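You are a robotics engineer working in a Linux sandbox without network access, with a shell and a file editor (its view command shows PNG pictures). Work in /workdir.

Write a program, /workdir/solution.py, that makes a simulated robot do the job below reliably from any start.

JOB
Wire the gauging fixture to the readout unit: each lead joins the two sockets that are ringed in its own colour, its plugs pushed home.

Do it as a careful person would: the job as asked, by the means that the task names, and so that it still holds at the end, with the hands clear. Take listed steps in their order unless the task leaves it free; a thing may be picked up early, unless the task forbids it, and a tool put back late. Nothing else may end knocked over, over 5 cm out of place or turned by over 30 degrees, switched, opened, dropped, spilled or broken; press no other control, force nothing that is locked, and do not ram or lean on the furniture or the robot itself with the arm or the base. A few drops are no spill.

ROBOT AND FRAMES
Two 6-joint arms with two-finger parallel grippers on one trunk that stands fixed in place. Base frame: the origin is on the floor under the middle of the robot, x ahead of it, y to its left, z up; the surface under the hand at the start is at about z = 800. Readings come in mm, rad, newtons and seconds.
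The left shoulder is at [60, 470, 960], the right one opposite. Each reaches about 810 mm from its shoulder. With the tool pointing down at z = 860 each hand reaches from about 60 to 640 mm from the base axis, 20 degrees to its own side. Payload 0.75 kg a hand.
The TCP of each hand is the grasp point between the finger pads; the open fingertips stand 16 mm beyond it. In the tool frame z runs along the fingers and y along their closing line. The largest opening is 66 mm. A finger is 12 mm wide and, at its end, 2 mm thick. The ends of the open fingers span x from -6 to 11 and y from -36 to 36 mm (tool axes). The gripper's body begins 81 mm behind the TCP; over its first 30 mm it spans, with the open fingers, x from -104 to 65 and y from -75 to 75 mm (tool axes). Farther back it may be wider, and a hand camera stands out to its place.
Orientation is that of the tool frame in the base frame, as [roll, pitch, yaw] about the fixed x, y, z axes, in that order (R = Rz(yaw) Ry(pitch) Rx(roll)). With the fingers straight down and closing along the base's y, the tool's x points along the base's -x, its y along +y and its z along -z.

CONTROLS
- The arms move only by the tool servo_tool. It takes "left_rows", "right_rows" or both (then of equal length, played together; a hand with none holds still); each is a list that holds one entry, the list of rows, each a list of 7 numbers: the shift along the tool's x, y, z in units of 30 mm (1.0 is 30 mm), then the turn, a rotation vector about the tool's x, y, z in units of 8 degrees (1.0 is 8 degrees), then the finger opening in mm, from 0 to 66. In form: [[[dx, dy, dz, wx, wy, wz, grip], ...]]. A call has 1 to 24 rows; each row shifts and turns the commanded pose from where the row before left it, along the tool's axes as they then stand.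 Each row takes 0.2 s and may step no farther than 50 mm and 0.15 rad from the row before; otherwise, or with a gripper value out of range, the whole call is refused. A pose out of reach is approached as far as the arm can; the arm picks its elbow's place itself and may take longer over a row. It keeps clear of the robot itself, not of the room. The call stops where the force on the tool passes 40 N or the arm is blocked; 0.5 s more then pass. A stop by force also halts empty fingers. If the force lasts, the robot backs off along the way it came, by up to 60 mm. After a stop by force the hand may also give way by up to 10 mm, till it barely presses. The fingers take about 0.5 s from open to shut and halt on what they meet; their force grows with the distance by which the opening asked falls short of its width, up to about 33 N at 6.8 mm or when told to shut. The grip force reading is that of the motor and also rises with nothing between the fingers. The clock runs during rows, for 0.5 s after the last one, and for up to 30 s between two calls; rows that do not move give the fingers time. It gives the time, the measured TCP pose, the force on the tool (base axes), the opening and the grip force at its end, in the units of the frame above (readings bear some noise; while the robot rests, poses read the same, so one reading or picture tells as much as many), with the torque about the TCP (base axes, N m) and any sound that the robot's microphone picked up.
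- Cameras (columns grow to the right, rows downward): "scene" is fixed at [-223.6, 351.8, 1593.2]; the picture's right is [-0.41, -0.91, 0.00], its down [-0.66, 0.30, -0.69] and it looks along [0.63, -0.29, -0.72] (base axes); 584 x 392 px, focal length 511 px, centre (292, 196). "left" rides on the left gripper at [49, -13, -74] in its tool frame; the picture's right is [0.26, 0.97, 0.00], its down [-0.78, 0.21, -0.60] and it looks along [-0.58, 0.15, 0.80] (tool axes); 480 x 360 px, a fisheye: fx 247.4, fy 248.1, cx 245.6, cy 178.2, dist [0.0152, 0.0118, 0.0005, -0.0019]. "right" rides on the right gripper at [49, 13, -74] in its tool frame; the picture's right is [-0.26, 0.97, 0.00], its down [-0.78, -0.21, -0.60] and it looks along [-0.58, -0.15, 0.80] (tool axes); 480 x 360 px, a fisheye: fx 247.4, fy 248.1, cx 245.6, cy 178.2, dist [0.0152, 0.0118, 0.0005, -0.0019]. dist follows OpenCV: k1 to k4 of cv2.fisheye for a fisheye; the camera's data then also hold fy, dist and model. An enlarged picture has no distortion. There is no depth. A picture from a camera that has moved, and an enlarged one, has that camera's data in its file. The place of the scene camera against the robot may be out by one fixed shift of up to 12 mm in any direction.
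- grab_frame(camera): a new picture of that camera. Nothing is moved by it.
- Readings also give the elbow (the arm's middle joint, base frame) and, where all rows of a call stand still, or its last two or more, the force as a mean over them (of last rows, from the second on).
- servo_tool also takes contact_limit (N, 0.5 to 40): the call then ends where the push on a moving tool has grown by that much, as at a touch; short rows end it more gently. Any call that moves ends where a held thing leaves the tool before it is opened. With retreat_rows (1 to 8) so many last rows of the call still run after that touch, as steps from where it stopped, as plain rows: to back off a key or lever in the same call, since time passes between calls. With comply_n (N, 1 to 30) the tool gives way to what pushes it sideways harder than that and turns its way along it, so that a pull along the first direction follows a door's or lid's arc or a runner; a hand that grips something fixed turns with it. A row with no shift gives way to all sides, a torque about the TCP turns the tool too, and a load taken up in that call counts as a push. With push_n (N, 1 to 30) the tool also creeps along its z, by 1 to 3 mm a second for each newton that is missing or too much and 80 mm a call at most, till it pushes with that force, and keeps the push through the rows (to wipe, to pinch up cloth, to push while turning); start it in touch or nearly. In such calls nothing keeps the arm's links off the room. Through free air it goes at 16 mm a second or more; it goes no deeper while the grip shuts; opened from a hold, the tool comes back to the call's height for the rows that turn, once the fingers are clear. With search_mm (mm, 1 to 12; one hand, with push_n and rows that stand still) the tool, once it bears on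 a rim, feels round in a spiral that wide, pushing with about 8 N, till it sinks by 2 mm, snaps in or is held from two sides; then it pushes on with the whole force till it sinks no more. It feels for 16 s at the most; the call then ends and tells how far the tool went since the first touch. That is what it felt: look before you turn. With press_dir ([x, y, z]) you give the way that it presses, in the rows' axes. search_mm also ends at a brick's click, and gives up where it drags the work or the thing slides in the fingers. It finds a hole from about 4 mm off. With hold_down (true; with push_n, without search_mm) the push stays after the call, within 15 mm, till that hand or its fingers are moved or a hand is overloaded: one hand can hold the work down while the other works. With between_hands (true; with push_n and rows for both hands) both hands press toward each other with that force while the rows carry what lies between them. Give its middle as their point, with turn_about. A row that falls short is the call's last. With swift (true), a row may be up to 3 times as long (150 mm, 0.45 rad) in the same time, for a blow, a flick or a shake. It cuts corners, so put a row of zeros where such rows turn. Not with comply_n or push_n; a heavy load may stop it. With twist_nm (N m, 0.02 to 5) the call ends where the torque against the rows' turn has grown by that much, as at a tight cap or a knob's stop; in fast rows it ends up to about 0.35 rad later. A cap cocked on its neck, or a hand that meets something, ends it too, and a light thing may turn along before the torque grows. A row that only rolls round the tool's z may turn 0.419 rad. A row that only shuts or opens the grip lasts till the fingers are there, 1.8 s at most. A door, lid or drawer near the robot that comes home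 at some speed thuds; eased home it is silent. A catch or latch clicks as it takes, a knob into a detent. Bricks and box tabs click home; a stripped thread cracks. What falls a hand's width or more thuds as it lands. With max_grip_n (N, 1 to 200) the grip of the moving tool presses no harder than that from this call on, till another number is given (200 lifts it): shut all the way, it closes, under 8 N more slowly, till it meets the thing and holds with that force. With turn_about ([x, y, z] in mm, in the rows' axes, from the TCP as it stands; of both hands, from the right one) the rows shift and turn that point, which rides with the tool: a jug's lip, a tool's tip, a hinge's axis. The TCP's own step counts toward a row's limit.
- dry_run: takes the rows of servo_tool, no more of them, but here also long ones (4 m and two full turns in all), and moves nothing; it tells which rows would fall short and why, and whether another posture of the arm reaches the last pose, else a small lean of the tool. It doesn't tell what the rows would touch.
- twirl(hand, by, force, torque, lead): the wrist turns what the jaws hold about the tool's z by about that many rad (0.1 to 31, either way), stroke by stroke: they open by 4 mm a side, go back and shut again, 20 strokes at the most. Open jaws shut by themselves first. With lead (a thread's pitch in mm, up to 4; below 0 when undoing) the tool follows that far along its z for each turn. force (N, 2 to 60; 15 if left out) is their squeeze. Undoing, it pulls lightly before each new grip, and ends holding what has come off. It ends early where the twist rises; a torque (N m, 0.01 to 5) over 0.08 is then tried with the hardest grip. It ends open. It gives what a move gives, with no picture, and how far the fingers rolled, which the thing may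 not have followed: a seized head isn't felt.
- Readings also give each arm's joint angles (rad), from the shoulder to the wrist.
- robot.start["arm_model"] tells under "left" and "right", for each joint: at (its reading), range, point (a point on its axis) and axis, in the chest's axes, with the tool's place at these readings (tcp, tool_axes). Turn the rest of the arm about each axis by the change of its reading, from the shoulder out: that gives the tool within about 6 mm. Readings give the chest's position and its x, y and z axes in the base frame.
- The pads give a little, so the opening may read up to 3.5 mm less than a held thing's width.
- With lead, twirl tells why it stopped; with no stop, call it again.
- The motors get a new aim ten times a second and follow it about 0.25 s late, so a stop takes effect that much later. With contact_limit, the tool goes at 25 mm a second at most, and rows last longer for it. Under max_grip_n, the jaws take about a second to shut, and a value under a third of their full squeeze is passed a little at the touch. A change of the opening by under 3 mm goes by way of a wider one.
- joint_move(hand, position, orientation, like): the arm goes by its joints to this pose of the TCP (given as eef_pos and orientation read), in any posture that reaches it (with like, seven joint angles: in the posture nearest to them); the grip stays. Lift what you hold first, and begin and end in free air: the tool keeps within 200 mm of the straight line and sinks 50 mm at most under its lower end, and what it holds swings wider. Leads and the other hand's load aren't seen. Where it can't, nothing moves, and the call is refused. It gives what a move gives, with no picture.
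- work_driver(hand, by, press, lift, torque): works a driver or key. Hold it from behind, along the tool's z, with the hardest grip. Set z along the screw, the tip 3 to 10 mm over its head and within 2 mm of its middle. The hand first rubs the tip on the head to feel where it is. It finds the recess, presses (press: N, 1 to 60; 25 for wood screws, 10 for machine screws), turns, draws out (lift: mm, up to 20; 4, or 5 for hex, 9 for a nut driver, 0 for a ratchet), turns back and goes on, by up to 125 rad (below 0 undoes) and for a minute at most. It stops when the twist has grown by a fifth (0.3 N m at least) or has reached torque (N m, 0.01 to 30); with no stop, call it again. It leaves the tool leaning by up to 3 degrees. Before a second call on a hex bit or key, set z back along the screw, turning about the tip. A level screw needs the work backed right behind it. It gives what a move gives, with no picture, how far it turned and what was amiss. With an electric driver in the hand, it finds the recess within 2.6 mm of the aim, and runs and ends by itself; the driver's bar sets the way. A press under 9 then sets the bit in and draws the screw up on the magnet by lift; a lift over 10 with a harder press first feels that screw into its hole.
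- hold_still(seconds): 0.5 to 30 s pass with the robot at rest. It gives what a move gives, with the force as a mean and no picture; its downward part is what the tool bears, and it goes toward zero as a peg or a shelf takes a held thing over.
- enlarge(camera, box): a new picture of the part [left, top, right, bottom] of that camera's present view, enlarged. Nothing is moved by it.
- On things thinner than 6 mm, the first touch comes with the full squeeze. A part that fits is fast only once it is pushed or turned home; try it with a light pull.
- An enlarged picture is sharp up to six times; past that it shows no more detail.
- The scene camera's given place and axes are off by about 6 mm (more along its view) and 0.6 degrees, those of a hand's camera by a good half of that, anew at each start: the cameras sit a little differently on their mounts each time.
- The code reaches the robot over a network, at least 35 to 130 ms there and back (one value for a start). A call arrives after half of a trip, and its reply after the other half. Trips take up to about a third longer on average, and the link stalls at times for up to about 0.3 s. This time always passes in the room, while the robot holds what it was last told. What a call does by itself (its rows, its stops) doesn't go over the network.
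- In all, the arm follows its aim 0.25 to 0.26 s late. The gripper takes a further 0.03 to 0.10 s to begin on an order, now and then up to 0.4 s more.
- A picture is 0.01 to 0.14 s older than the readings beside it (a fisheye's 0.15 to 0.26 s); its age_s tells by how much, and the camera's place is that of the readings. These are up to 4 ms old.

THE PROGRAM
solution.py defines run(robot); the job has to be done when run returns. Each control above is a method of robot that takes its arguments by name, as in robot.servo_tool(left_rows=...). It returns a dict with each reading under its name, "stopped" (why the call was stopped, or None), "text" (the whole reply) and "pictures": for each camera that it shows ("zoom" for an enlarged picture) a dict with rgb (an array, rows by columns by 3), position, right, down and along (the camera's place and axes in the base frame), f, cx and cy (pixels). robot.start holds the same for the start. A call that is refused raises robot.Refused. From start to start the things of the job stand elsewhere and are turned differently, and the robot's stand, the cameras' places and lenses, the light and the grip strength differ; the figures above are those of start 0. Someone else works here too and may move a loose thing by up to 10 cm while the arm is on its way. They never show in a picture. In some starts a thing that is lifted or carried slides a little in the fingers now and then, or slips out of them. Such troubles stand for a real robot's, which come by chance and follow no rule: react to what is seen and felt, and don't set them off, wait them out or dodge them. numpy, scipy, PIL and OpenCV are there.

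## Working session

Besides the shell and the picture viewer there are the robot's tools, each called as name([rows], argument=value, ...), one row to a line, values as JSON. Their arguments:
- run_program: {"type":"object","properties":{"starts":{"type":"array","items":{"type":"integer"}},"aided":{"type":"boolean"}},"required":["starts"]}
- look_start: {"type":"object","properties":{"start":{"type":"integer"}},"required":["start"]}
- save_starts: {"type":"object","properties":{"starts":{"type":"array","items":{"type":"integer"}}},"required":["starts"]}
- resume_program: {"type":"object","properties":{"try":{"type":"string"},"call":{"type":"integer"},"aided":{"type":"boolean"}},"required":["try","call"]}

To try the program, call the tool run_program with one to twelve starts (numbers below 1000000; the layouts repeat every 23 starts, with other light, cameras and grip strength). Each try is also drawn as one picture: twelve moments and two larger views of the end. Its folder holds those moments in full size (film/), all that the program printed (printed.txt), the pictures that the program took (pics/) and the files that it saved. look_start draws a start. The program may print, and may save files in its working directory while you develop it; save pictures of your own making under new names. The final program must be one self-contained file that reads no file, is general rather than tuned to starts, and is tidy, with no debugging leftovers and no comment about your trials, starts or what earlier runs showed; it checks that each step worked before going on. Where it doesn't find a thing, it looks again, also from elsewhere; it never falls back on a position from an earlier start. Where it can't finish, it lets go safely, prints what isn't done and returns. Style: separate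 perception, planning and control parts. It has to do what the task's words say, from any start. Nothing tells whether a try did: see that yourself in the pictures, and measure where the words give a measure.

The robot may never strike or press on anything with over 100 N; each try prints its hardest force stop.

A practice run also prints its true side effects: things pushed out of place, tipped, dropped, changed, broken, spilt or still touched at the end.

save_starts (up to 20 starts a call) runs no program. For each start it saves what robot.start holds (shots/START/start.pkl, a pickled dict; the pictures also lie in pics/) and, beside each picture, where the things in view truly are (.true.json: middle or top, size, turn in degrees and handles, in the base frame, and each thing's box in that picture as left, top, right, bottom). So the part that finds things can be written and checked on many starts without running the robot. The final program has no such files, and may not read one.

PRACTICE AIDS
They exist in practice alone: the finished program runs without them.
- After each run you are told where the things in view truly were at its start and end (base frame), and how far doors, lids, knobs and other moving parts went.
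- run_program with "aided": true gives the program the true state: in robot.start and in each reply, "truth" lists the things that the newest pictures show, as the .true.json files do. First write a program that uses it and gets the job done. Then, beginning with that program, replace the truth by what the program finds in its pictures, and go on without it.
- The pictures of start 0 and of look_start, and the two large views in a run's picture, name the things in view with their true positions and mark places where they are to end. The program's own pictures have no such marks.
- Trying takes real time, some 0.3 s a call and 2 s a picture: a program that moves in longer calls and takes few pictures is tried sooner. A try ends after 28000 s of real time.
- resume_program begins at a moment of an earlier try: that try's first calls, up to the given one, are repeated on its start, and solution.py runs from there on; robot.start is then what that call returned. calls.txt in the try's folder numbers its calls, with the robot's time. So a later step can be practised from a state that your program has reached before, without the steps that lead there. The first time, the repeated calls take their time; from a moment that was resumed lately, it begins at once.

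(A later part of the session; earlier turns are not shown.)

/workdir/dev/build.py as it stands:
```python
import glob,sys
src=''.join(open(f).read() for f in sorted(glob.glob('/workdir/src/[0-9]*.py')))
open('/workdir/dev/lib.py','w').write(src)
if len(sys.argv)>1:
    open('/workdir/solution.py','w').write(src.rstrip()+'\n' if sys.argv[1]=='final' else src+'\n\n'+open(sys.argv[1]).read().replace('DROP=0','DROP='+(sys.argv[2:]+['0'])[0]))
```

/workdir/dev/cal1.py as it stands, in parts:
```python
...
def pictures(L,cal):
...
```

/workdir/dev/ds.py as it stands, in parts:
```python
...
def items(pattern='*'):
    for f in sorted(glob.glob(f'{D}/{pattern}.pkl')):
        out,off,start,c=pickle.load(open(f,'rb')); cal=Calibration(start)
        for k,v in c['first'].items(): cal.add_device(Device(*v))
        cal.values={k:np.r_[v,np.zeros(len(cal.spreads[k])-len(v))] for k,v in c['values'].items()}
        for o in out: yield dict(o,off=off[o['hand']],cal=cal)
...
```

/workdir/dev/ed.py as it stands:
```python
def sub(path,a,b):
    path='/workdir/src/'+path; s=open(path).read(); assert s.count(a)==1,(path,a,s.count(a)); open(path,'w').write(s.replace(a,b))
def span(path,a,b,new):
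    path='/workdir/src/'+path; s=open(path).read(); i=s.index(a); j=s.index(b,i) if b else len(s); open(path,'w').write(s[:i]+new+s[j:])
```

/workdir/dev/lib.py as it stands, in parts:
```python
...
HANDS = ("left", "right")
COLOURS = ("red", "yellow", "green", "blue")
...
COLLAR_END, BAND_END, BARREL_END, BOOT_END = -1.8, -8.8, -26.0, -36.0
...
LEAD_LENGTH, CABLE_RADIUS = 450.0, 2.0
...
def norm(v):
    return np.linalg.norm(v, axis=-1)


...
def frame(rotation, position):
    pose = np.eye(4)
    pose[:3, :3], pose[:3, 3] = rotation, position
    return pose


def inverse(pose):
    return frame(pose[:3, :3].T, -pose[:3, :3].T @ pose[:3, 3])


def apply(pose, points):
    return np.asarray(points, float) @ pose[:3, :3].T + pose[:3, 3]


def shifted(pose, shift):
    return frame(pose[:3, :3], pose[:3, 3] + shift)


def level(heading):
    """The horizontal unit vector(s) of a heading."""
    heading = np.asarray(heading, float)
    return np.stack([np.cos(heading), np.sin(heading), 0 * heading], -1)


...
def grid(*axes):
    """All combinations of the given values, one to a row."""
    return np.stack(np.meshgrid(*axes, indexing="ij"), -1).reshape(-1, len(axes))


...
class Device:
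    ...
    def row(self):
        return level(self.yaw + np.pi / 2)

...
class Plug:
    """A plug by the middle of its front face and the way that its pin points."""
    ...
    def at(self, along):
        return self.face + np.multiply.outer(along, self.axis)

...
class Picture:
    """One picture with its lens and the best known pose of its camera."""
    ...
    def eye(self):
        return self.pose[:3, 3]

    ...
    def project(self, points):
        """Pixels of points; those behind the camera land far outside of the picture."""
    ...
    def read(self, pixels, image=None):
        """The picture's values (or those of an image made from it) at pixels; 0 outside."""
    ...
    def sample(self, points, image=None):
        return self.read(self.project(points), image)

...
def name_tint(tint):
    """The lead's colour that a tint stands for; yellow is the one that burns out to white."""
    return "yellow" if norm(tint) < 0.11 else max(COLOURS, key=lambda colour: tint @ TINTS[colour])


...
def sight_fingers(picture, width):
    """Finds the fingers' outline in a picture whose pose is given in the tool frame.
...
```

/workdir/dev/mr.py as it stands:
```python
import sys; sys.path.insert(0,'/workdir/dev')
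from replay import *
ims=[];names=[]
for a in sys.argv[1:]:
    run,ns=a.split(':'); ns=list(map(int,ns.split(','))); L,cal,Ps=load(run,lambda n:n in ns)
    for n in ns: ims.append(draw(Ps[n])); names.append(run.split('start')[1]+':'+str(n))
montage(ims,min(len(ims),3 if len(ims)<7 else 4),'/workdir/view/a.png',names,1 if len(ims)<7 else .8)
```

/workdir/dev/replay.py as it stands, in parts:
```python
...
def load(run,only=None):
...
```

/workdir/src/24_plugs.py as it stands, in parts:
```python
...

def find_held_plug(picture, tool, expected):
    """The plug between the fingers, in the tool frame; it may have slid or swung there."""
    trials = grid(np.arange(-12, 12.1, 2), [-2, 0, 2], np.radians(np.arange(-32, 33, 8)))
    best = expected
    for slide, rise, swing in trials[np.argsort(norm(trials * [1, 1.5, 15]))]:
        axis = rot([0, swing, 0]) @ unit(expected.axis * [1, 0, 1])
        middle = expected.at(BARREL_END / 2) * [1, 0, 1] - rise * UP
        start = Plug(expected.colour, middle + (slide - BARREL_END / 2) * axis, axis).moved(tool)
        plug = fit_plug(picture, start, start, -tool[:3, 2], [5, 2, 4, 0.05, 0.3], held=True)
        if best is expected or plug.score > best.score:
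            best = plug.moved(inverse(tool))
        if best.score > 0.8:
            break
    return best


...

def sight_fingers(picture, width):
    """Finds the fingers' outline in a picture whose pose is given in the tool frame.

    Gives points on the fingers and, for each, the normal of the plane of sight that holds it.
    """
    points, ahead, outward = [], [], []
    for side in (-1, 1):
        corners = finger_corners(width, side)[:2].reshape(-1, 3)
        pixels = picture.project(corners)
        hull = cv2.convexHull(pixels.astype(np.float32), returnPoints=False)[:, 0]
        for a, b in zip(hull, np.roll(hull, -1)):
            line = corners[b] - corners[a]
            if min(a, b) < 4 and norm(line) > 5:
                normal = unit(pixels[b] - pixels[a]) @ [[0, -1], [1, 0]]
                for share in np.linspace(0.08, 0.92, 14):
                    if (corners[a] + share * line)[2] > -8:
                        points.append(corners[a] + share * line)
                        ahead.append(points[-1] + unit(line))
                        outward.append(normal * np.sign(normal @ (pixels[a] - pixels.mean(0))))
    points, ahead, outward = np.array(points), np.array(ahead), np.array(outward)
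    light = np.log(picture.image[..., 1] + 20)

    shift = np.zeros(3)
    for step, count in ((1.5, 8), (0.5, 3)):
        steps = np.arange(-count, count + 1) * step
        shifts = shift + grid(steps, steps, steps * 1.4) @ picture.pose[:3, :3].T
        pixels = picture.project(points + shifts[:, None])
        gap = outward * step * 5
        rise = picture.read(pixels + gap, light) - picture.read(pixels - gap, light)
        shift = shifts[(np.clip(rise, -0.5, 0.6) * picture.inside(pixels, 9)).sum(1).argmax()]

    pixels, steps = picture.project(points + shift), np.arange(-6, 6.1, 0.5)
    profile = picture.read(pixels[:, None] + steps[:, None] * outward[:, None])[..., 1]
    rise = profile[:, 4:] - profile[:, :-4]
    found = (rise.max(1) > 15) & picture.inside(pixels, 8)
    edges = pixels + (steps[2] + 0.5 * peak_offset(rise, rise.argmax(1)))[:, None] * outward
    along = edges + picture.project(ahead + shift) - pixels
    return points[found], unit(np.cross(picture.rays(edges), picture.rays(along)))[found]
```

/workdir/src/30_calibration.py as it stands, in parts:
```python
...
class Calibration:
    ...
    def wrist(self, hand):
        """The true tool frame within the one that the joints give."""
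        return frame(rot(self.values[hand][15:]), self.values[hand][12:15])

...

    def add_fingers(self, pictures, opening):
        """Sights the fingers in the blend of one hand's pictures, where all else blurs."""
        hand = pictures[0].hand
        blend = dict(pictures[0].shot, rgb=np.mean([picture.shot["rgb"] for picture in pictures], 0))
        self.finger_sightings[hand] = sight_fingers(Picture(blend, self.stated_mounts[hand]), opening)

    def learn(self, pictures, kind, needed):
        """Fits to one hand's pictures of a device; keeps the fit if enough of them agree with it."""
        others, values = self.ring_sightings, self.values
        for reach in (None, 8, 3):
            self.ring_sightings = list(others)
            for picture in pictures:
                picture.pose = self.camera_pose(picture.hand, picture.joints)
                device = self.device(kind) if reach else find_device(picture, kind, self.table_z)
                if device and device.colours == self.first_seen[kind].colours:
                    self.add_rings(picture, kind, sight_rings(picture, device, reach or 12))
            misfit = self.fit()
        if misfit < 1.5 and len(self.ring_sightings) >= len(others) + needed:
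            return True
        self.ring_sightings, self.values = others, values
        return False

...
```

View /workdir/view/a.png

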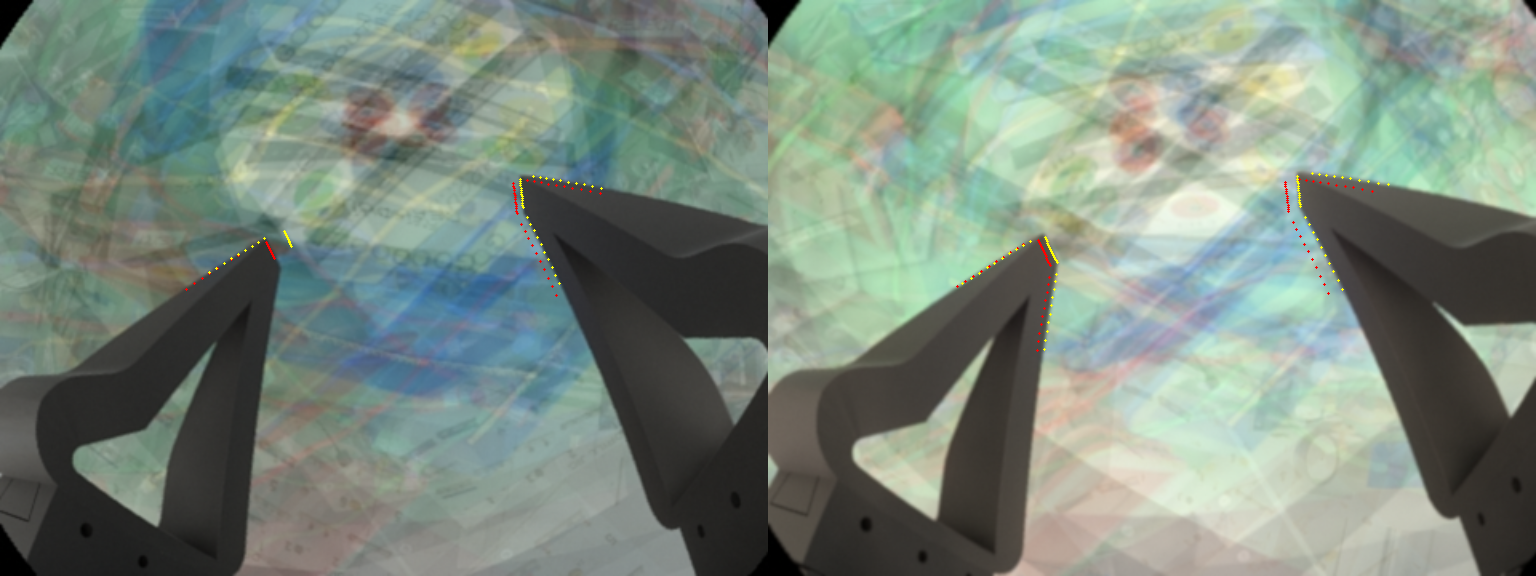

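```bash
cd /workdir; export OMP_NUM_THREADS=1; cat > dev/fs3.py <<'EOF'
import sys; sys.path.insert(0,'/workdir/dev')
from replay import *
import os
D=[]
for run in sorted(glob.glob('/workdir/runs/01[7-9]*')+glob.glob('/workdir/runs/02[0-35]*')):
    name=os.path.basename(run)
    try: L,cal,Ps=load(name,lambda n:n<50)
    except Exception as e: continue
    for h in HANDS:
        ps=[P for n,P in sorted(Ps.items()) if P.hand==h][:8]
        if len(ps)==8: D.append((name,h,dict(ps[0].shot,rgb=None),np.array([p.shot['rgb'] for p in ps],np.uint8),cal.stated_mounts[h],cal.mount(h),cal.values[h]))
pickle.dump(D,open('/tmp/fingers.pkl','wb')); print(len(D))
print(np.array([d[6][6:] for d in D]).std(0)*np.r_[1,1,1,[57.3]*3,1,1,1,[57.3]*3], np.array([d[6][6:] for d in D]).mean(0)*np.r_[1,1,1,[57.3]*3,1,1,1,[57.3]*3])
print(sorted(np.round([d[6][14] for d in D],1)))
EOF
python dev/fs3.py | sed 's/np.float64//g; s/[()]//g'
cat > dev/fs4.py <<'EOF'
import sys; sys.path.insert(0,'/workdir/dev')
from replay import *
D=pickle.load(open('/tmp/fingers.pkl','rb'))
def solve(pts,nm,mount,ref):
    # camera shift that explains the sightings, with the turn of the final fit
    T=frame(ref[:3,:3],mount[:3,3]); A=nm@T[:3,:3].T; b=(apply(inverse(T),pts)*nm).sum(1); w=np.ones(len(b))
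    for _ in range(8):
        x=np.linalg.solve(A.T@(A*w[:,None])+1e-3*np.eye(3),A.T@(w*b)); r=A@x-b; w=1/(1+(r/.4)**2)
    return T[:3,3]+x-ref[:3,3],np.mean(np.abs(r)<.3)
for label,f in dict(mean=lambda a:a.mean(0),top4=lambda a:np.sort(a,0)[4:].mean(0),top2=lambda a:np.sort(a,0)[6:].mean(0),mx=lambda a:a.max(0)).items():
    R=[]
    for name,h,shot,ims,mount,ref,v in D:
        pts,nm=sight_fingers(Picture(dict(shot,rgb=f(ims.astype(np.float32))),mount),66)
        x,good=solve(pts,nm,mount,ref); R.append((*x,len(pts),good,x[2]+v[14]*0))
    R=np.array(R); print(label,'median',np.median(R[:,:3],0),'n',np.percentile(R[:,3],[0,5,50]),'good',np.percentile(R[:,4],[0,5,50]).round(2).tolist())
    e=norm(R[:,:3]-np.median(R[:,:3],0)); print('   spread',np.percentile(e,[50,90]).round(2).tolist(),[(D[k][0],D[k][1][0],R[k,:4].round(1).tolist()) for k in np.argsort(-e)[:3]])
EOF
python dev/fs4.py
```

```text
87
[2.5 2.1 4.2 0.1 0.1 0.2 0.8 0.9 0.9 0.2 0.2 0.3] [-0.3  0.9  1.1 -0.  -0.   0.   0.7 -0.   0.2  0.   0.  -0.1]
[-0.7, -0.6, -0.6, -0.6, -0.6, -0.5, -0.5, -0.5, -0.5, -0.5, -0.5, -0.5, -0.4, -0.4, -0.4, -0.4, -0.4, -0.4, -0.3, -0.3, -0.3, -0.3, -0.2, -0.2, -0.2, -0.2, -0.1, -0.1, -0.1, -0.1, -0.1, -0.1, -0.1, -0.0, -0.0, -0.0, 0.0, 0.0, 0.1, 0.1, 0.1, 0.1, 0.1, 0.1, 0.1, 0.1, 0.1, 0.2, 0.2, 0.2, 0.3, 0.3, 0.3, 0.3, 0.3, 0.4, 0.4, 0.4, 0.4, 0.4, 0.5, 0.5, 0.5, 0.5, 0.5, 0.6, 0.6, 0.6, 0.6, 0.6, 0.6, 0.7, 0.7, 0.7, 0.8, 0.8, 0.8, 0.8, 0.9, 0.9, 0.9, 1.0, 1.1, 1.2, 1.3, 1.4, 7.5]
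mean median [ 0. -0. -0.] n [51.  65.3 68. ] good [0.85, 0.91, 1.0]
   spread [0.1, 0.17] [('025_start299', 'r', [0.2, -0.1, -0.6, 52.0]), ('018_start11', 'r', [0.1, 0.1, -0.3, 67.0]), ('017_start13', 'r', [0.0, 0.0, -0.3, 67.0])]
top4 median [ 0.  -0.  -0.2] n [54. 68. 68.] good [0.55, 0.96, 1.0]
   spread [0.14, 0.47] [('025_start299', 'r', [-2.0, 1.1, 4.7, 64.0]), ('017_start10', 'l', [-0.6, -0.3, 1.5, 68.0]), ('017_start14', 'l', [-0.3, -0.2, 1.0, 68.0])]
top2 median [ 0.  -0.  -0.1] n [57. 68. 68.] good [0.62, 0.95, 1.0]
   spread [0.16, 0.62] [('025_start299', 'r', [-2.5, 1.6, 8.1, 68.0]), ('017_start13', 'l', [0.7, 0.3, -1.9, 57.0]), ('017_start10', 'l', [-0.6, -0.3, 1.6, 68.0])]
mx median [ 0.  -0.  -0.1] n [54. 68. 68.] good [0.77, 0.94, 1.0]
   spread [0.19, 0.72] [('017_start10', 'l', [-0.6, -0.4, 1.6, 68.0]), ('017_start13', 'l', [0.4, 0.2, -1.3, 68.0]), ('018_start12', 'r', [0.4, -0.2, -1.3, 68.0])]
```

```bash
cd /workdir; export OMP_NUM_THREADS=1; cat > /tmp/e.py <<'EOF'
import sys; sys.path.insert(0,'/workdir/dev')
from ed import *
span('24_plugs.py','def sight_fingers(','    points, ahead, outward = [], [], []','''def sight_fingers(shots, mount, width):
    """Finds the fingers' outline in the blend of one hand's pictures, where all else blurs.

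    Gives points on the fingers and, for each, the normal of the plane of sight that holds it.
    """
    stack = np.array([shot["rgb"] for shot in shots], np.float32)
    picture = Picture(dict(shots[0], rgb=stack.mean(0)), mount)
    light = np.log(stack[..., 1].max(0) + 20)
''')
sub('24_plugs.py','''    light = np.log(picture.image[..., 1] + 20)
''','')
span('30_calibration.py','    def add_fingers','    def learn','''    def add_fingers(self, pictures, opening):
        hand, shots = pictures[0].hand, [picture.shot for picture in pictures]
        self.finger_sightings[hand] = sight_fingers(shots, self.stated_mounts[hand], opening)

''')
sub('30_calibration.py','''        if misfit < 1.5 and len(self.ring_sightings) >= len(others) + needed:''','''        plausible = norm(self.wrist(pictures[0].hand)[:3, 3]) < 5
        if misfit < 1.5 and plausible and len(self.ring_sightings) >= len(others) + needed:''')
EOF
python /tmp/e.py; python dev/build.py dev/trace.py; cat > /tmp/t.py <<'EOF'
import sys; sys.path.insert(0,'/workdir/dev')
exec(open('/workdir/dev/fs4.py').read().split('for label')[0])
R=[]
for name,h,shot,ims,mount,ref,v in D:
    pts,nm=sight_fingers([dict(shot,rgb=i) for i in ims],mount,66)
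    x,good=solve(pts,nm,mount,ref); R.append((*x,len(pts),good))
R=np.array(R); print('median',np.median(R[:,:3],0),'n',np.percentile(R[:,3],[0,5,50]),'good',np.percentile(R[:,4],[0,5,50]).round(2).tolist())
e=norm(R[:,:3]); print([(D[k][0],D[k][1][0],R[k].round(1).tolist()) for k in np.argsort(-e)[:3]])
print(np.sort([norm(d[6][12:15]) for d in D])[-8:])
EOF
python /tmp/t.py; grep -v -E "find_held|fit ->|withstands|settle" runs/025_start319/my.txt | awk '$1>=100 && $1<=260' | cut -c1-220
```

```text
median [ 0. -0. -0.] n [52.  63.9 68. ] good [0.56, 0.92, 1.0]
[('025_start299', 'r', [-2.5, 1.7, 8.3, 68.0, 0.6]), ('025_start305', 'r', [0.6, -0.4, -1.7, 52.0, 1.0]), ('017_start10', 'l', [-0.6, -0.3, 1.7, 68.0, 1.0])]
[2.3 2.3 2.4 2.5 2.5 2.5 2.6 7.8]
100 232.1 note_plugs -> [<r [ 249.6 -134.7  807.3] h-93 p1 s0.92>] 
102 234.1 note_plugs -> [<r [ 249.5 -134.7  807.5] h-94 p1 s0.92>] 
102 234.1 close_in <r [ 264.7 -136.8  807.7] h-96 p1 s0.90> readout 21.00 -> [<r [ 249.5 -134.7  807.5] h-94 p1 s0.92> <G r o21 lean30 roll0>] 
106 239.8 take -> <r [17.6 -0.2 21.4] h-0 p29 s0.92> 11.9
109 246.4 line_up -> <I <r [18.2  0.3 21.9] h1 p29 s0.98> d[ 0.   0.2 -0.6] side[0.0, 0.0, 1.0]> 
111 249.7 enter -> True [0.6 0.8 5.8]  w11.9
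112 251.5    ! servo_tool  snap
112 251.5 push -> True [0.6 0.8 0.3] snap w11.9
115 255.2 connect readout red -> None 
118 261.4 note_plugs -> [] 
121 270.0 note_plugs -> [] 
124 278.3 note_plugs -> [] 
127 287.1 note_plugs -> [] 
130 295.8 note_plugs -> [] 
132 300.2 note_plugs -> [] 
135 308.4 note_plugs -> [] 
138 316.8 note_plugs -> [] 
141 328.5 note_plugs -> [<g [251.4 292.2 806.9] h94 p-1 s0.64> <y [360.1 392.9 807.5] h97 p1 s0.56> <r [266.6 373.1 807.2] h99 p-0 s0.43> <b [323.4 378.2 806.9] h92 p-1 s0.43>] 
143 331.8 note_plugs -> [<g [250.8 293.1 806.9] h94 p-0 s0.80> <y [359.3 393.6 807.3] h97 p0 s0.62> <r [265.3 374.  807. ] h101 p-1 s0.61> <b [323.5 379.7 806.6] h90 p-2 s0.54>] 
145 335.3 note_plugs -> [<r [266.9 374.9 807.7] h95 p1 s0.85> <b [322.3 380.6 807.6] h91 p1 s0.82>] 
147 338.8 note_plugs -> [] 
149 343.8 note_plugs -> [] 
151 346.9 note_plugs -> [<y [359.9 394.7 807.4] h99 p0 s0.56> <b [323.1 379.4 807. ] h94 p-1 s0.52>] 
153 350.5 note_plugs -> [<b [323.2 381.  807.4] h91 p1 s0.84> <r [267.5 375.3 807.6] h95 p1 s0.82>] 
153 350.5 plan_haul -> [[305.   -6.8 802.8] <G l o21 lean6 roll-6> [[ 1.   0.2  1.4 -0.   1.4  2.5] [ 0.9  0.3  2.  -0.   0.7  2.5]]] 
155 356.0 plan_haul -> [[319.3 -13.7 802.8] <G r o21 lean22 roll6> [[1.1 0.8 0.5 0.1 1.5 2.6] [1.2 1.  0.7 0.1 1.  2.7]]] 
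159 371.5 plan_haul -> [[317.9  -9.1 802.8] <G l o21 lean6 roll-12> [[ 1.   0.1  1.5 -0.1  1.4  2.6] [ 1.   0.3  2.1 -0.2  0.7  2.6]]] 
163 386.7 plan_haul -> [[323.3 -18.4 802.8] <G r o21 lean38 roll-0> [[1.1 0.5 1.1 0.4 1.  2.5] [1.1 0.9 1.1 0.5 0.6 2.3]]] 
167 403.1    ! servo_tool out of reach 
167 403.1 pinch SETBACK something is in the way of the fingers
167 403.1 haul_in SETBACK something is in the way of the fingers
172 411.1 note_plugs -> [] 
175 419.5 note_plugs -> [] 
178 428.1 note_plugs -> [] 
181 437.1 note_plugs -> [] 
184 445.6 note_plugs -> [] 
186 449.9 note_plugs -> [] 
189 458.1 note_plugs -> [] 
192 466.6 note_plugs -> [] 
195 477.8 note_plugs -> [<r [267.5 373.  807.4] h96 p0 s0.54> <y [359.1 392.1 807.2] h101 p0 s0.44>] 
197 480.8 note_plugs -> [<y [359.5 393.4 807.5] h96 p1 s0.54> <g [257.4 293.1 807.3] h87 p1 s0.52> <r [266.5 373.5 807. ] h97 p-1 s0.51> <b [323.9 379.4 806.7] h90 p-2 s0.49>] 
199 483.6 note_plugs -> [<b [322.9 380.9 807.7] h90 p1 s0.89> <r [267.6 374.9 807.7] h93 p1 s0.85>] 
201 487.3 note_plugs -> [] 
203 491.9 note_plugs -> [] 
205 494.9 note_plugs -> [<y [361.4 393.5 807.5] h95 p1 s0.57> <b [323.4 379.8 807. ] h94 p-1 s0.52>] 
207 498.3 note_plugs -> [<b [323.2 381.2 807.6] h91 p1 s0.84> <r [268.  375.3 807.6] h93 p1 s0.79> <y [360.5 395.2 807.1] h95 p-0 s0.75> <g [262.9 295.2 807.1] h81 p-1 s0.45>] 
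207 498.3 plan_haul -> [[250.9 -60.8 802.8] <G l o21 lean6 roll-0> [[1.1 0.5 0.9 0.  1.6 2.5] [1.  0.5 1.5 0.1 1.  2.4]]] 
209 505.0 plan_haul -> [[317.2  -2.4 802.8] <G l o21 lean6 roll6> [[0.9 0.3 1.3 0.1 1.6 2.5] [0.8 0.3 1.9 0.2 0.9 2.3]]] 
212 513.1 plan_haul -> [[275.4 -48.8 802.8] <G l o21 lean6 roll0> [[1.  0.5 1.1 0.  1.6 2.6] [1.  0.5 1.7 0.1 0.9 2.5]]] 
215 521.2 plan_haul -> [[265.2 -18.9 802.8] <G l o21 lean6 roll0> [[0.9 0.2 1.3 0.  1.5 2.5] [0.9 0.3 1.9 0.1 0.8 2.4]]] 
219 527.8 pinch SETBACK the fingers closed to 0.0 mm, which is not a cable
219 527.8 haul_in SETBACK the fingers closed to 0.0 mm, which is not a cable
224 540.4 note_plugs -> [] 
227 548.6 note_plugs -> [] 
230 557.2 note_plugs -> [<g [385.7 -83.2 806.7] h-56 p-3 s0.88>] 
232 562.0 note_plugs -> [<g [384.6 -84.5 807.6] h-57 p-4 s0.95>] 
232 562.0 close_in <g [385.7 -83.2 806.7] h-56 p-3 s0.88> readout 17.00 -> [<g [384.6 -84.5 807.6] h-57 p-4 s0.95> <G r o17 lean13 roll-24>] 
236 568.5 take -> <g [19.  -0.2 19.2] h1 p18 s0.95> 11.6
238 571.7 line_up -> <I <g [19.3  0.1 19.5] h0 p22 s0.94> d[0. 0. 0.] side[0.0, 0.0, 1.0]> 
242 576.9 enter -> True [0.7 0.6 5.7]  w11.6
243 578.7    ! servo_tool  snap
243 578.7 push -> True [ 0.6  0.7 -0.5] snap w11.6
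246 582.3 connect readout green -> None 
250 596.2 note_plugs -> [<b [323.2 380.8 806.9] h90 p-2 s0.87> <y [360.1 394.9 806.7] h95 p-1 s0.66>] 
250 596.2 close_in <b [323.2 381.2 807.6] h91 p1 s0.84> fixture 21.00 -> [<b [323.2 380.8 806.9] h90 p-2 s0.87> <G l o21 lean30 roll0>] 
255 602.6 take -> <b [18.8  0.4 21.4] h0 p32 s0.87> 11.9
257 607.7 line_up -> <I <b [18.3  0.  20.7] h-0 p29 s0.88> d[ 1.2 -0.7  0. ] side[-0.4, 0.92, 0.0]> 
```

```bash
cd /workdir; export OMP_NUM_THREADS=1; cat > /tmp/e.py <<'EOF'
import sys; sys.path.insert(0,'/workdir/dev')
from ed import *
sub('24_plugs.py','''    light = np.log(stack[..., 1].max(0) + 20)
''','')
sub('24_plugs.py','''    for step, count in ((1.5, 8), (0.5, 3)):
''','''    for step, count, blend in ((1.5, 8, stack.max(0)), (0.5, 4, picture.image)):
        light = np.log(blend[..., 1] + 20)
''')
EOF
python /tmp/e.py; python dev/build.py dev/trace.py; python /tmp/t.py; grep note_plugs runs/025_start319/my.txt | head -5 | cut -c1-220;  python dev/mr.py 025_start319:66,100,118,121,124,153,155,230
```

```text
median [ 0. -0. -0.] n [53.  66.3 68. ] good [0.8, 0.93, 1.0]
[('017_start10', 'l', [-0.6, -0.3, 1.7, 68.0, 1.0]), ('025_start305', 'r', [0.6, -0.4, -1.5, 53.0, 1.0]), ('025_start299', 'r', [0.4, -0.2, -1.1, 55.0, 0.8])]
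[2.3 2.3 2.4 2.5 2.5 2.5 2.6 7.8]
 66 172.4 note_plugs -> [<r [ 264.7 -136.8  807.7] h-96 p1 s0.90> <b [ 321.4 -142.5  807.4] h-92 p0 s0.79> <y [ 367.8 -124.   806.9] h-92 p0 s0.69>] 
 68 175.9 note_plugs -> [<y [ 367.4 -124.1  807.1] h-90 p0 s0.93> <b [ 321.1 -142.5  807.5] h-91 p1 s0.70>] 
 83 203.4 note_plugs -> [<b [ 320.9 -142.2  807.8] h-92 p1 s0.92>] 
100 232.1 note_plugs -> [<r [ 249.6 -134.7  807.3] h-93 p1 s0.92>] 
102 234.1 note_plugs -> [<r [ 249.5 -134.7  807.5] h-94 p1 s0.92>] 
```

View /workdir/view/a.png

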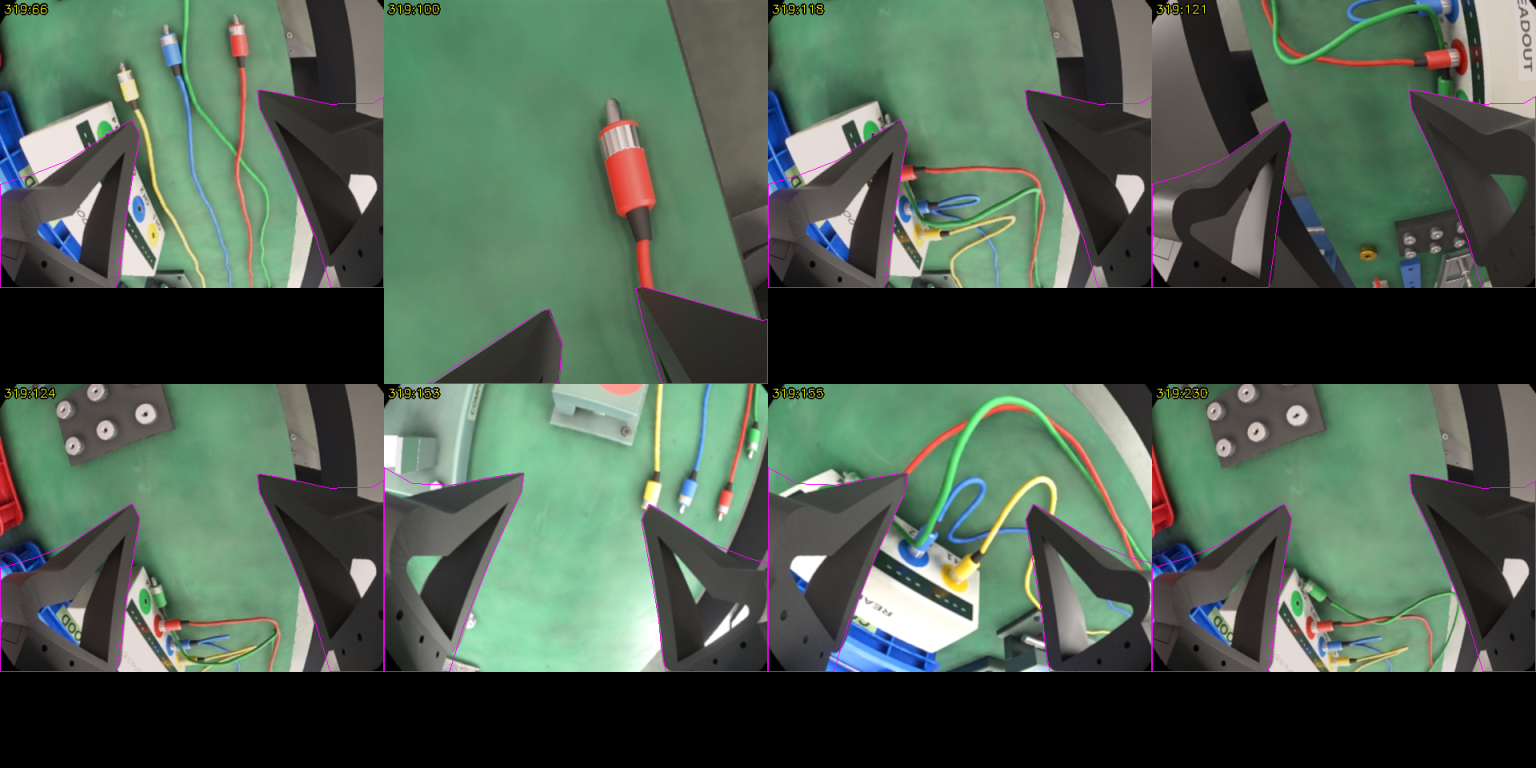

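```bash
cd /workdir; export OMP_NUM_THREADS=1; cat > /tmp/u.py <<'EOF'
import sys; sys.path.insert(0,'/workdir/dev')
exec(open('/workdir/dev/fs4.py').read().split('for label')[0])
rows=[]
for name,h,shot,ims,mount,ref,v in D:
    if (name,h[0]) in[('017_start10','l'),('025_start305','r'),('025_start299','r')]:
        pts,nm=sight_fingers([dict(shot,rgb=i) for i in ims],mount,66)
        x,good=solve(pts,nm,mount,ref); row=[]
        for im in(ims.mean(0),ims.max(0)):
            im=cv2.resize(im[90:220,130:370,::-1].astype(np.uint8),None,fx=3,fy=3,interpolation=cv2.INTER_CUBIC)
            for T,c in((ref,(0,0,255)),(shifted(ref,x),(0,255,255))):
                for q in Picture(dict(shot,rgb=ims[0]),T).project(pts): cv2.circle(im,tuple(np.rint((q-[130,90]+.5)*3-.5).astype(int)),1,c,-1)
            row.append(im)
        rows.append(np.hstack(row)); print(name,v[12:15])
cv2.imwrite('/workdir/view/a.png',np.vstack(rows))
EOF
python /tmp/u.py
```

```text
017_start10 [1.8 1.  1.4]
025_start299 [-1.7  1.6  7.5]
025_start305 [ 0.8 -0.5 -0.1]
```

View /workdir/view/a.png

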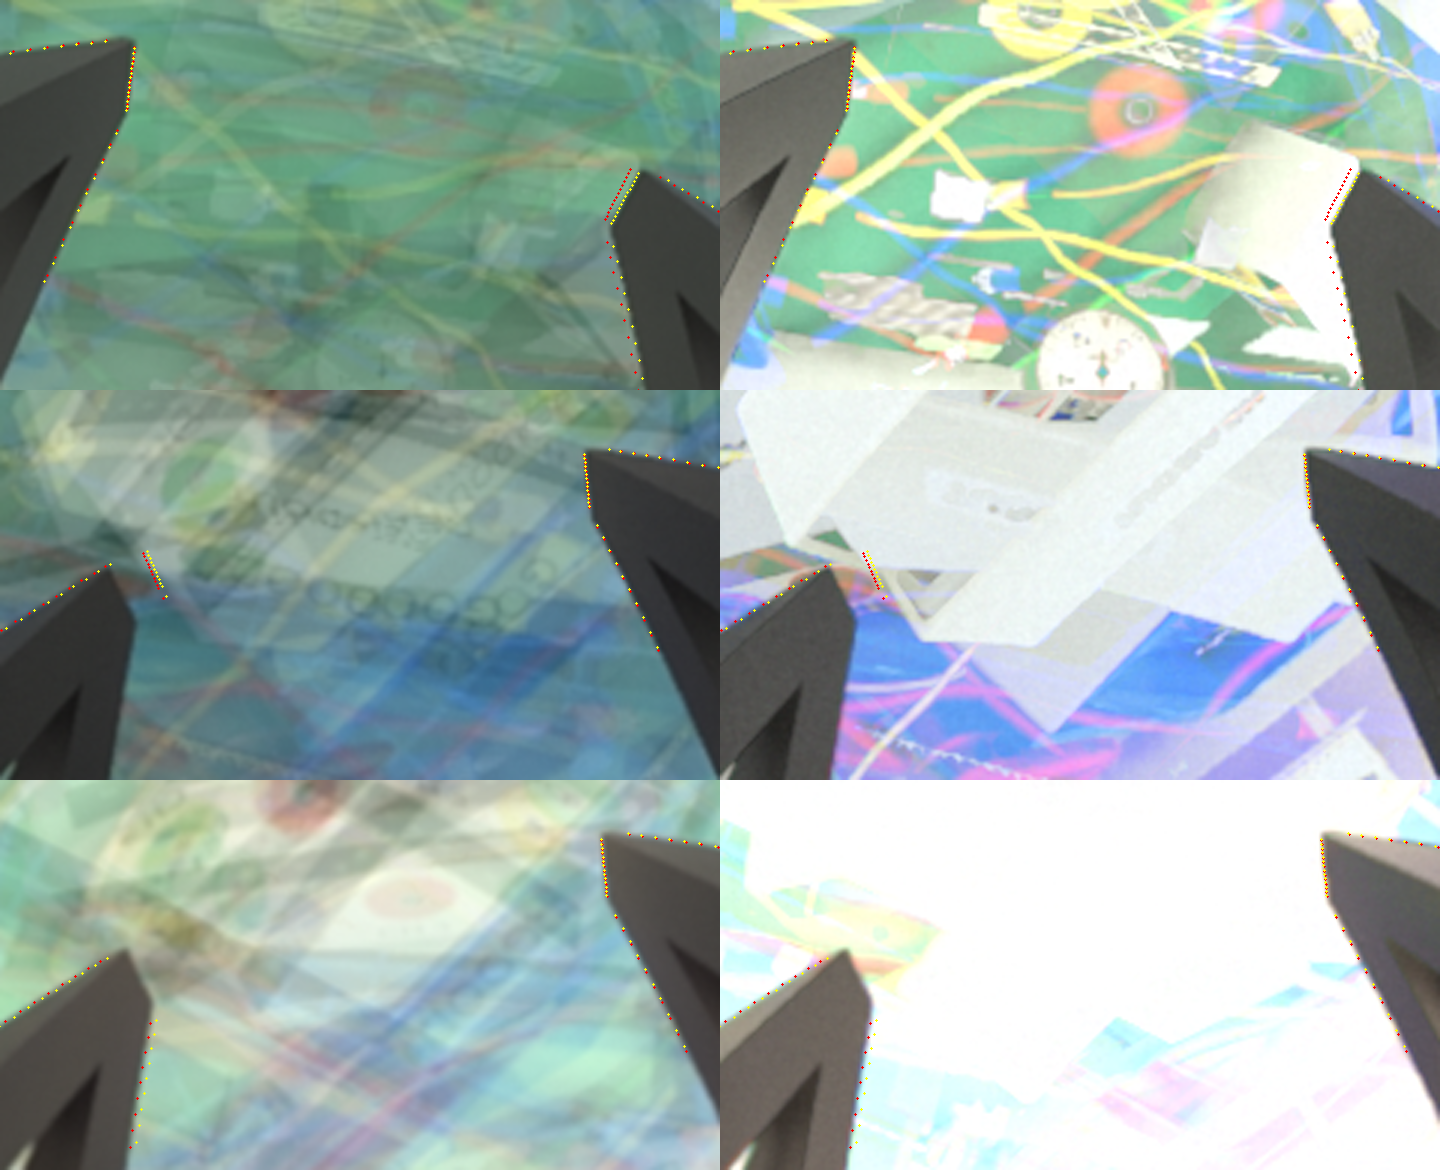

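```bash
cd /workdir; export OMP_NUM_THREADS=1; cat > /tmp/e.py <<'EOF'
import sys; sys.path.insert(0,'/workdir/dev')
from ed import *
span('24_plugs.py','def sight_fingers(','    points, ahead, outward = [], [], []','''def sight_fingers(shots, mount, width):
    """Finds the fingers' outline: they alone stay dark through all of one hand's pictures.

    Gives points on the fingers and, for each, the normal of the plane of sight that holds it.
    """
    picture = Picture(dict(shots[0], rgb=np.max([shot["rgb"] for shot in shots], 0)), mount)
    light = np.log(picture.brightness + 20)
''')
sub('24_plugs.py','''    for step, count, blend in ((1.5, 8, stack.max(0)), (0.5, 4, picture.image)):
        light = np.log(blend[..., 1] + 20)
''','''    for step, count in ((1.5, 8), (0.5, 4)):
''')
sub('24_plugs.py','''    profile = picture.read(pixels[:, None] + steps[:, None] * outward[:, None])[..., 1]
''','''    profile = picture.read(pixels[:, None] + steps[:, None] * outward[:, None], picture.brightness)
''')
sub('24_plugs.py','gap = outward * step * 5','gap = outward * step * 3.5')
EOF
python /tmp/e.py; python dev/build.py dev/trace.py; cat >> /tmp/t.py <<'EOF'
imp=np.array([d[6][12:15] for d in D])-R[:,:3]
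print('implied',imp.mean(0).round(2).tolist(),imp.std(0).round(2).tolist(),np.abs(imp).max(0),'before',np.array([d[6][12:15] for d in D if d[6][14]<5]).std(0).round(2).tolist())
EOF
python /tmp/t.py
```

```text
median [-0. -0. -0.] n [67. 68. 68.] good [0.59, 0.96, 1.0]
[('025_start299', 'r', [-2.6, 1.6, 8.2, 68.0, 0.6]), ('017_start10', 'l', [-0.6, -0.3, 1.6, 68.0, 1.0]), ('017_start14', 'l', [-0.4, -0.2, 1.1, 68.0, 1.0])]
[2.3 2.3 2.4 2.5 2.5 2.5 2.6 7.8]
implied [0.71, 0.01, 0.13] [0.82, 0.89, 0.53] [2.4 1.9 1.6] before [0.8, 0.88, 0.5]
```

```bash
cd /workdir; export OMP_NUM_THREADS=1; cat > /tmp/e.py <<'EOF'
import sys; sys.path.insert(0,'/workdir/dev')
from ed import *
sub('24_plugs.py','''def find_held_plug(''','''def trace_cable(picture, plug, floor, length=200):
    """Follows a lying plug's cable: a point for each mm, and how much of the cable shows there."""
    def tints(points):
        return picture.sample(points, picture.shades)[..., :3] * [1, 1, 0.25]

    def likeness(points, headings):
        across = np.multiply.outer([-1, 0, 1], level(headings + np.pi / 2))
        return np.exp(-(norm(tints(points + across) - own).min(0) / spread) ** 2)

    start, heading = np.r_[plug.at(BOOT_END)[:2], floor + 1.5 * CABLE_RADIUS], np.arctan2(*-plug.axis[1::-1])
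    beside = tints(start + grid(np.arange(3, 14), [-9, -1, 0, 1, 9]) @ level(heading + np.array([0, np.pi / 2])))
    own, ground = np.median(beside.reshape(-1, 5, 3)[:, 1:4], (0, 1)), np.median(beside[::5], 0)
    spread = 0.55 * norm(own - ground) + 0.01
    paths, headings, scores = start[None, None], np.array([[heading]]), np.zeros(1)
    bends = np.linspace(-0.24, 0.24, 7)
    for _ in range(length // 5):
        parents, bend = np.repeat(np.arange(len(paths)), len(bends)), np.tile(bends, len(paths))
        ways = headings[parents, -1] + bend
        steps = paths[parents, -1:] + np.arange(1, 6)[:, None] * level(ways)[:, None]
        gains = scores[parents] + likeness(steps, ways[:, None]).mean(1) - 4 * bend ** 2
        best = np.argsort(-gains)
        cells = np.rint(np.c_[steps[best, -1, :2], ways[best] / 0.08])
        best = best[np.sort(np.unique(cells, axis=0, return_index=True)[1])[:300]]
        paths, scores = np.hstack([paths[parents[best]], steps[best]]), gains[best]
        headings = np.c_[headings[parents[best]], np.repeat(ways[best, None], 5, 1)]
    return paths[0], likeness(paths[0], headings[0])


def leads_on_top(picture, plug, floor):
    """The colours of the leads that lie across a plug's cable near the plug."""
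    points, likeness = trace_cable(picture, plug, floor)
    shades = picture.sample(points, picture.shades)
    shown = np.flatnonzero(np.convolve(likeness > 0.4, np.ones(3), "same") == 3)
    colours = set()
    for before, after in zip(np.r_[-1, shown], shown):
        gap = shades[before + 1:after]
        if 3 < len(gap) < 40 and gap[:, 3].min() > 0.5 and likeness[before + 1:after].min() < 0.1:
            colours.add(name_tint(gap[len(gap) // 2, :2]))
    return colours - {plug.colour}


def find_held_plug(''')
EOF
python /tmp/e.py; python dev/build.py dev/trace.py; cat > dev/tr0.py <<'EOF'
import sys; sys.path.insert(0,'/workdir/dev')
from replay import *
import os,re
D=[]
for run in sorted(glob.glob('/workdir/runs/01[7-9]*')+glob.glob('/workdir/runs/02[0-35]*')):
    name=os.path.basename(run)
    T=open(run+'/my.txt').read().splitlines()
    ns={}
    for l in T:
        if 'note_plugs -> [<' in l:
            ns[int(l.split()[0])]=[(c,np.array(p.split(),float),float(h),float(s)) for c,p,h,s in re.findall(r'<(\w) \[(.*?)\] h(\S+) p\S+ s(\S+?)>',l)]
    try: L,cal,Ps=load(name,lambda n:n in ns)
    except Exception as e: continue
    k=0
    for n,P in sorted(Ps.items()):
        w=[e[3][P.hand+'_width'] for e in L if e[0]<n and isinstance(e[3],dict) and P.hand+'_width' in e[3]][-1]
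        if n in ns and w>60 and P.dist is not None and k<4:
            k+=1; D.append((name,n,P.shot,P.pose,P.clear.astype(np.uint8),cal.table_z,[({c[0]:c for c in COLOURS}[c],p,h,s) for c,p,h,s in ns[n]]))
pickle.dump(D,open('/tmp/over.pkl','wb')); print(len(D))
EOF
python dev/tr0.py; cat > dev/tr1.py <<'EOF'
import sys; sys.path.insert(0,'/workdir/dev')
from replay import *
D=pickle.load(open('/tmp/over.pkl','rb')); ims=[];names=[];t=time.time();N=0
want=sys.argv[1:]
for name,n,shot,pose,clear,tz,plugs in D:
    P=Picture(shot,pose); P.clear=clear.astype(np.float32); out=[]
    im=cv2.resize(np.asarray(shot['rgb'])[:,:,::-1].astype(np.uint8),None,fx=2,fy=2,interpolation=cv2.INTER_CUBIC)
    for c,p,h,s in plugs:
        if s<.55: continue
        plug=Plug(c,p,level(np.radians(h))); top=leads_on_top(P,plug,tz); N+=1
        if top: out.append(c[0]+'<'+''.join(x[0] for x in top))
        pts,lk=trace_cable(P,plug,tz)
        for q,v in list(zip(P.project(pts),lk))[::4]: cv2.circle(im,tuple(np.rint(np.clip((q+.5)*2-.5,-99,2000)).astype(int)),1,(0,0,0) if v>.4 else (255,0,255),-1)
    s=int(name.split('start')[1]); tag=f'{name[1:3]}/{s}:{n}'
    if out and not want: print(f'L{s%23}',tag,*out,end=' | ')
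    if tag in want: ims.append(cv2.resize(im,(768,576),interpolation=cv2.INTER_AREA)); names.append(tag+' '+' '.join(out))
print(N,(time.time()-t)/N)
if ims:
    for im,nm in zip(ims,names): cv2.putText(im,nm,(5,20),0,.7,(0,255,255),2)
    cv2.imwrite('/workdir/view/a.png',np.vstack([np.hstack((ims+[ims[0]*0])[k:k+2]) for k in range(0,len(ims),2)]))
EOF
python dev/tr1.py
```

```text
Traceback (most recent call last):
  File "/workdir/dev/tr0.py", line 7, in <module>
    T=open(run+'/my.txt').read().splitlines()
      ~~~~^^^^^^^^^^^^^^^
FileNotFoundError: [Errno 2] No such file or directory: '/workdir/runs/019_start4/my.txt'
Traceback (most recent call last):
  File "/workdir/dev/tr1.py", line 3, in <module>
    D=pickle.load(open('/tmp/over.pkl','rb')); ims=[];names=[];t=time.time();N=0
                  ~~~~^^^^^^^^^^^^^^^^^^^^^^
FileNotFoundError: [Errno 2] No such file or directory: '/tmp/over.pkl'
```

```bash
cd /workdir; export OMP_NUM_THREADS=1; sed -i "s|    T=open(run+'/my.txt')|    if not os.path.exists(run+'/my.txt'): continue\n    T=open(run+'/my.txt')|" dev/tr0.py; python dev/tr0.py; python dev/tr1.py
```

```text
138
L13 17/13:51 b<r | L13 17/13:130 y<r | L20 17/20:108 g<br | L20 17/20:110 g<r | L7 17/7:165 r<g | L8 17/8:137 g<b | L4 18/4:49 b<y | L8 18/8:139 r<b | L0 20/0:155 b<y | L15 20/15:138 r<g | L4 20/4:60 b<y | L6 20/6:149 g<r | L4 21/119:60 b<y | L18 21/18:144 g<r | L19 21/19:143 b<y | L4 23/119:60 b<y | L4 23/50:61 b<y | L4 23/50:99 g<y | L4 23/73:56 b<y | L4 23/73:96 g<y | L7 25/306:127 g<r | L8 25/307:158 r<b | L13 25/312:81 b<r | L13 25/312:177 b<r y<r | 338 0.3726461420397787
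```

```bash
cd /workdir; export OMP_NUM_THREADS=1; python dev/tr1.py 25/319:66 25/312:81 23/73:56 25/306:127
```

```text
338 0.33407373329591467
```

View /workdir/view/a.png

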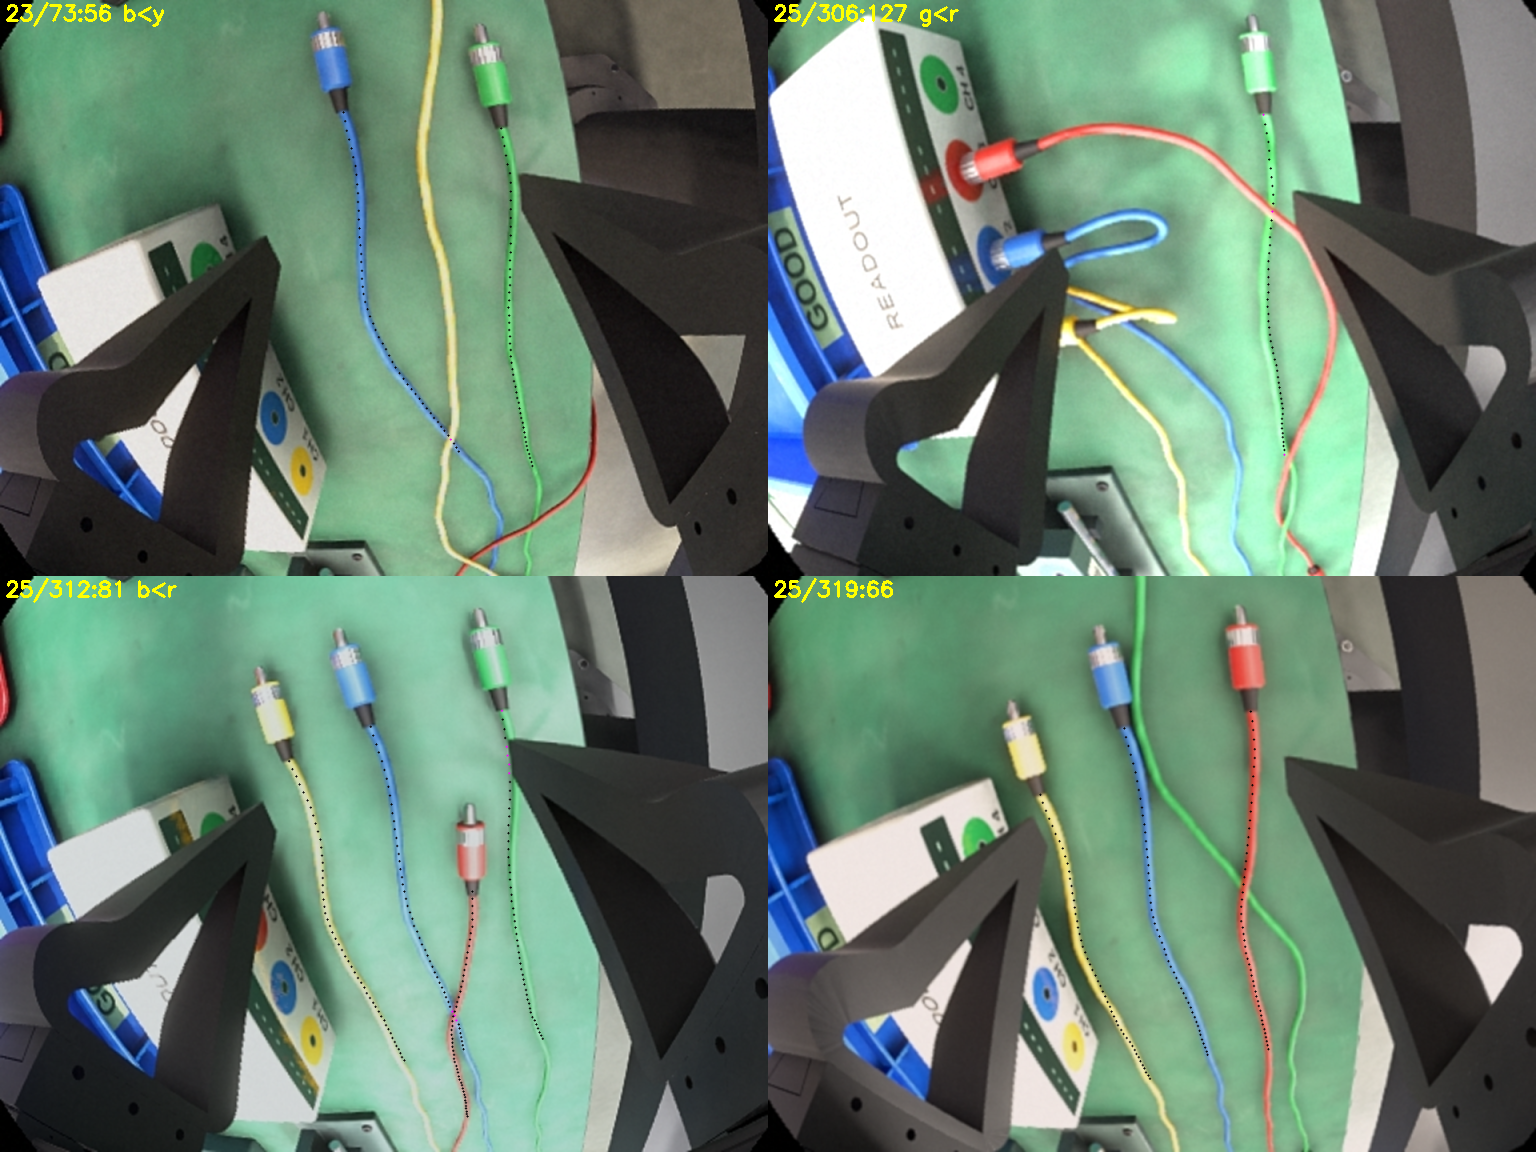

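```bash
cd /workdir; export OMP_NUM_THREADS=1; awk '$1>=80 && $1<=99' runs/025_start319/my.txt | cut -c1-170 | grep -v find_held; python dev/mr.py 025_start319:83,90,100 2>&1 | tail -1 || true; grep -n -E "enlarge|grab" runs/025_start319/calls.txt | awk -F: '$1>78 && $1<104'
```

```text
 81 198.6 connect readout yellow -> None 
 83 203.4 note_plugs -> [<b [ 320.9 -142.2  807.8] h-92 p1 s0.92>] 
 83 203.4 close_in <b [ 321.1 -142.5  807.5] h-91 p1 s0.70> readout 21.00 -> [<b [ 320.9 -142.2  807.8] h-92 p1 s0.92> <G r o21 lean30 roll0>] 
 85 206.3 settle -> 0.31 [ 0.  -0.6 -0.2]
 87 208.9 take -> <b [17.6 -0.2 20.3] h-0 p29 s0.92> 11.9
 90 216.1 line_up -> <I <b [19.2  0.5 20.7] h1 p29 s0.96> d[ 0.   0.3 -0.4] side[0.0, 0.0, 1.0]> 
 93 219.4 settle -> 0.89 [-0.5  0.8  0.1]
 94 221.3 enter -> True [0.9 0.4 6.1]  w11.9
 95 223.3    ! servo_tool  snap
 95 223.3 push -> True [ 0.5  0.7 -0.7] snap w11.9
 96 224.5 withstands_pull -> True [ 0.5 -0.1 -0.6] snap w11.9
 98 227.1 connect readout blue -> None 
83:83 203.5 s enlarge
90:90 216.2 s enlarge
100:100 232.2 s enlarge
102:102 234.2 s enlarge
```

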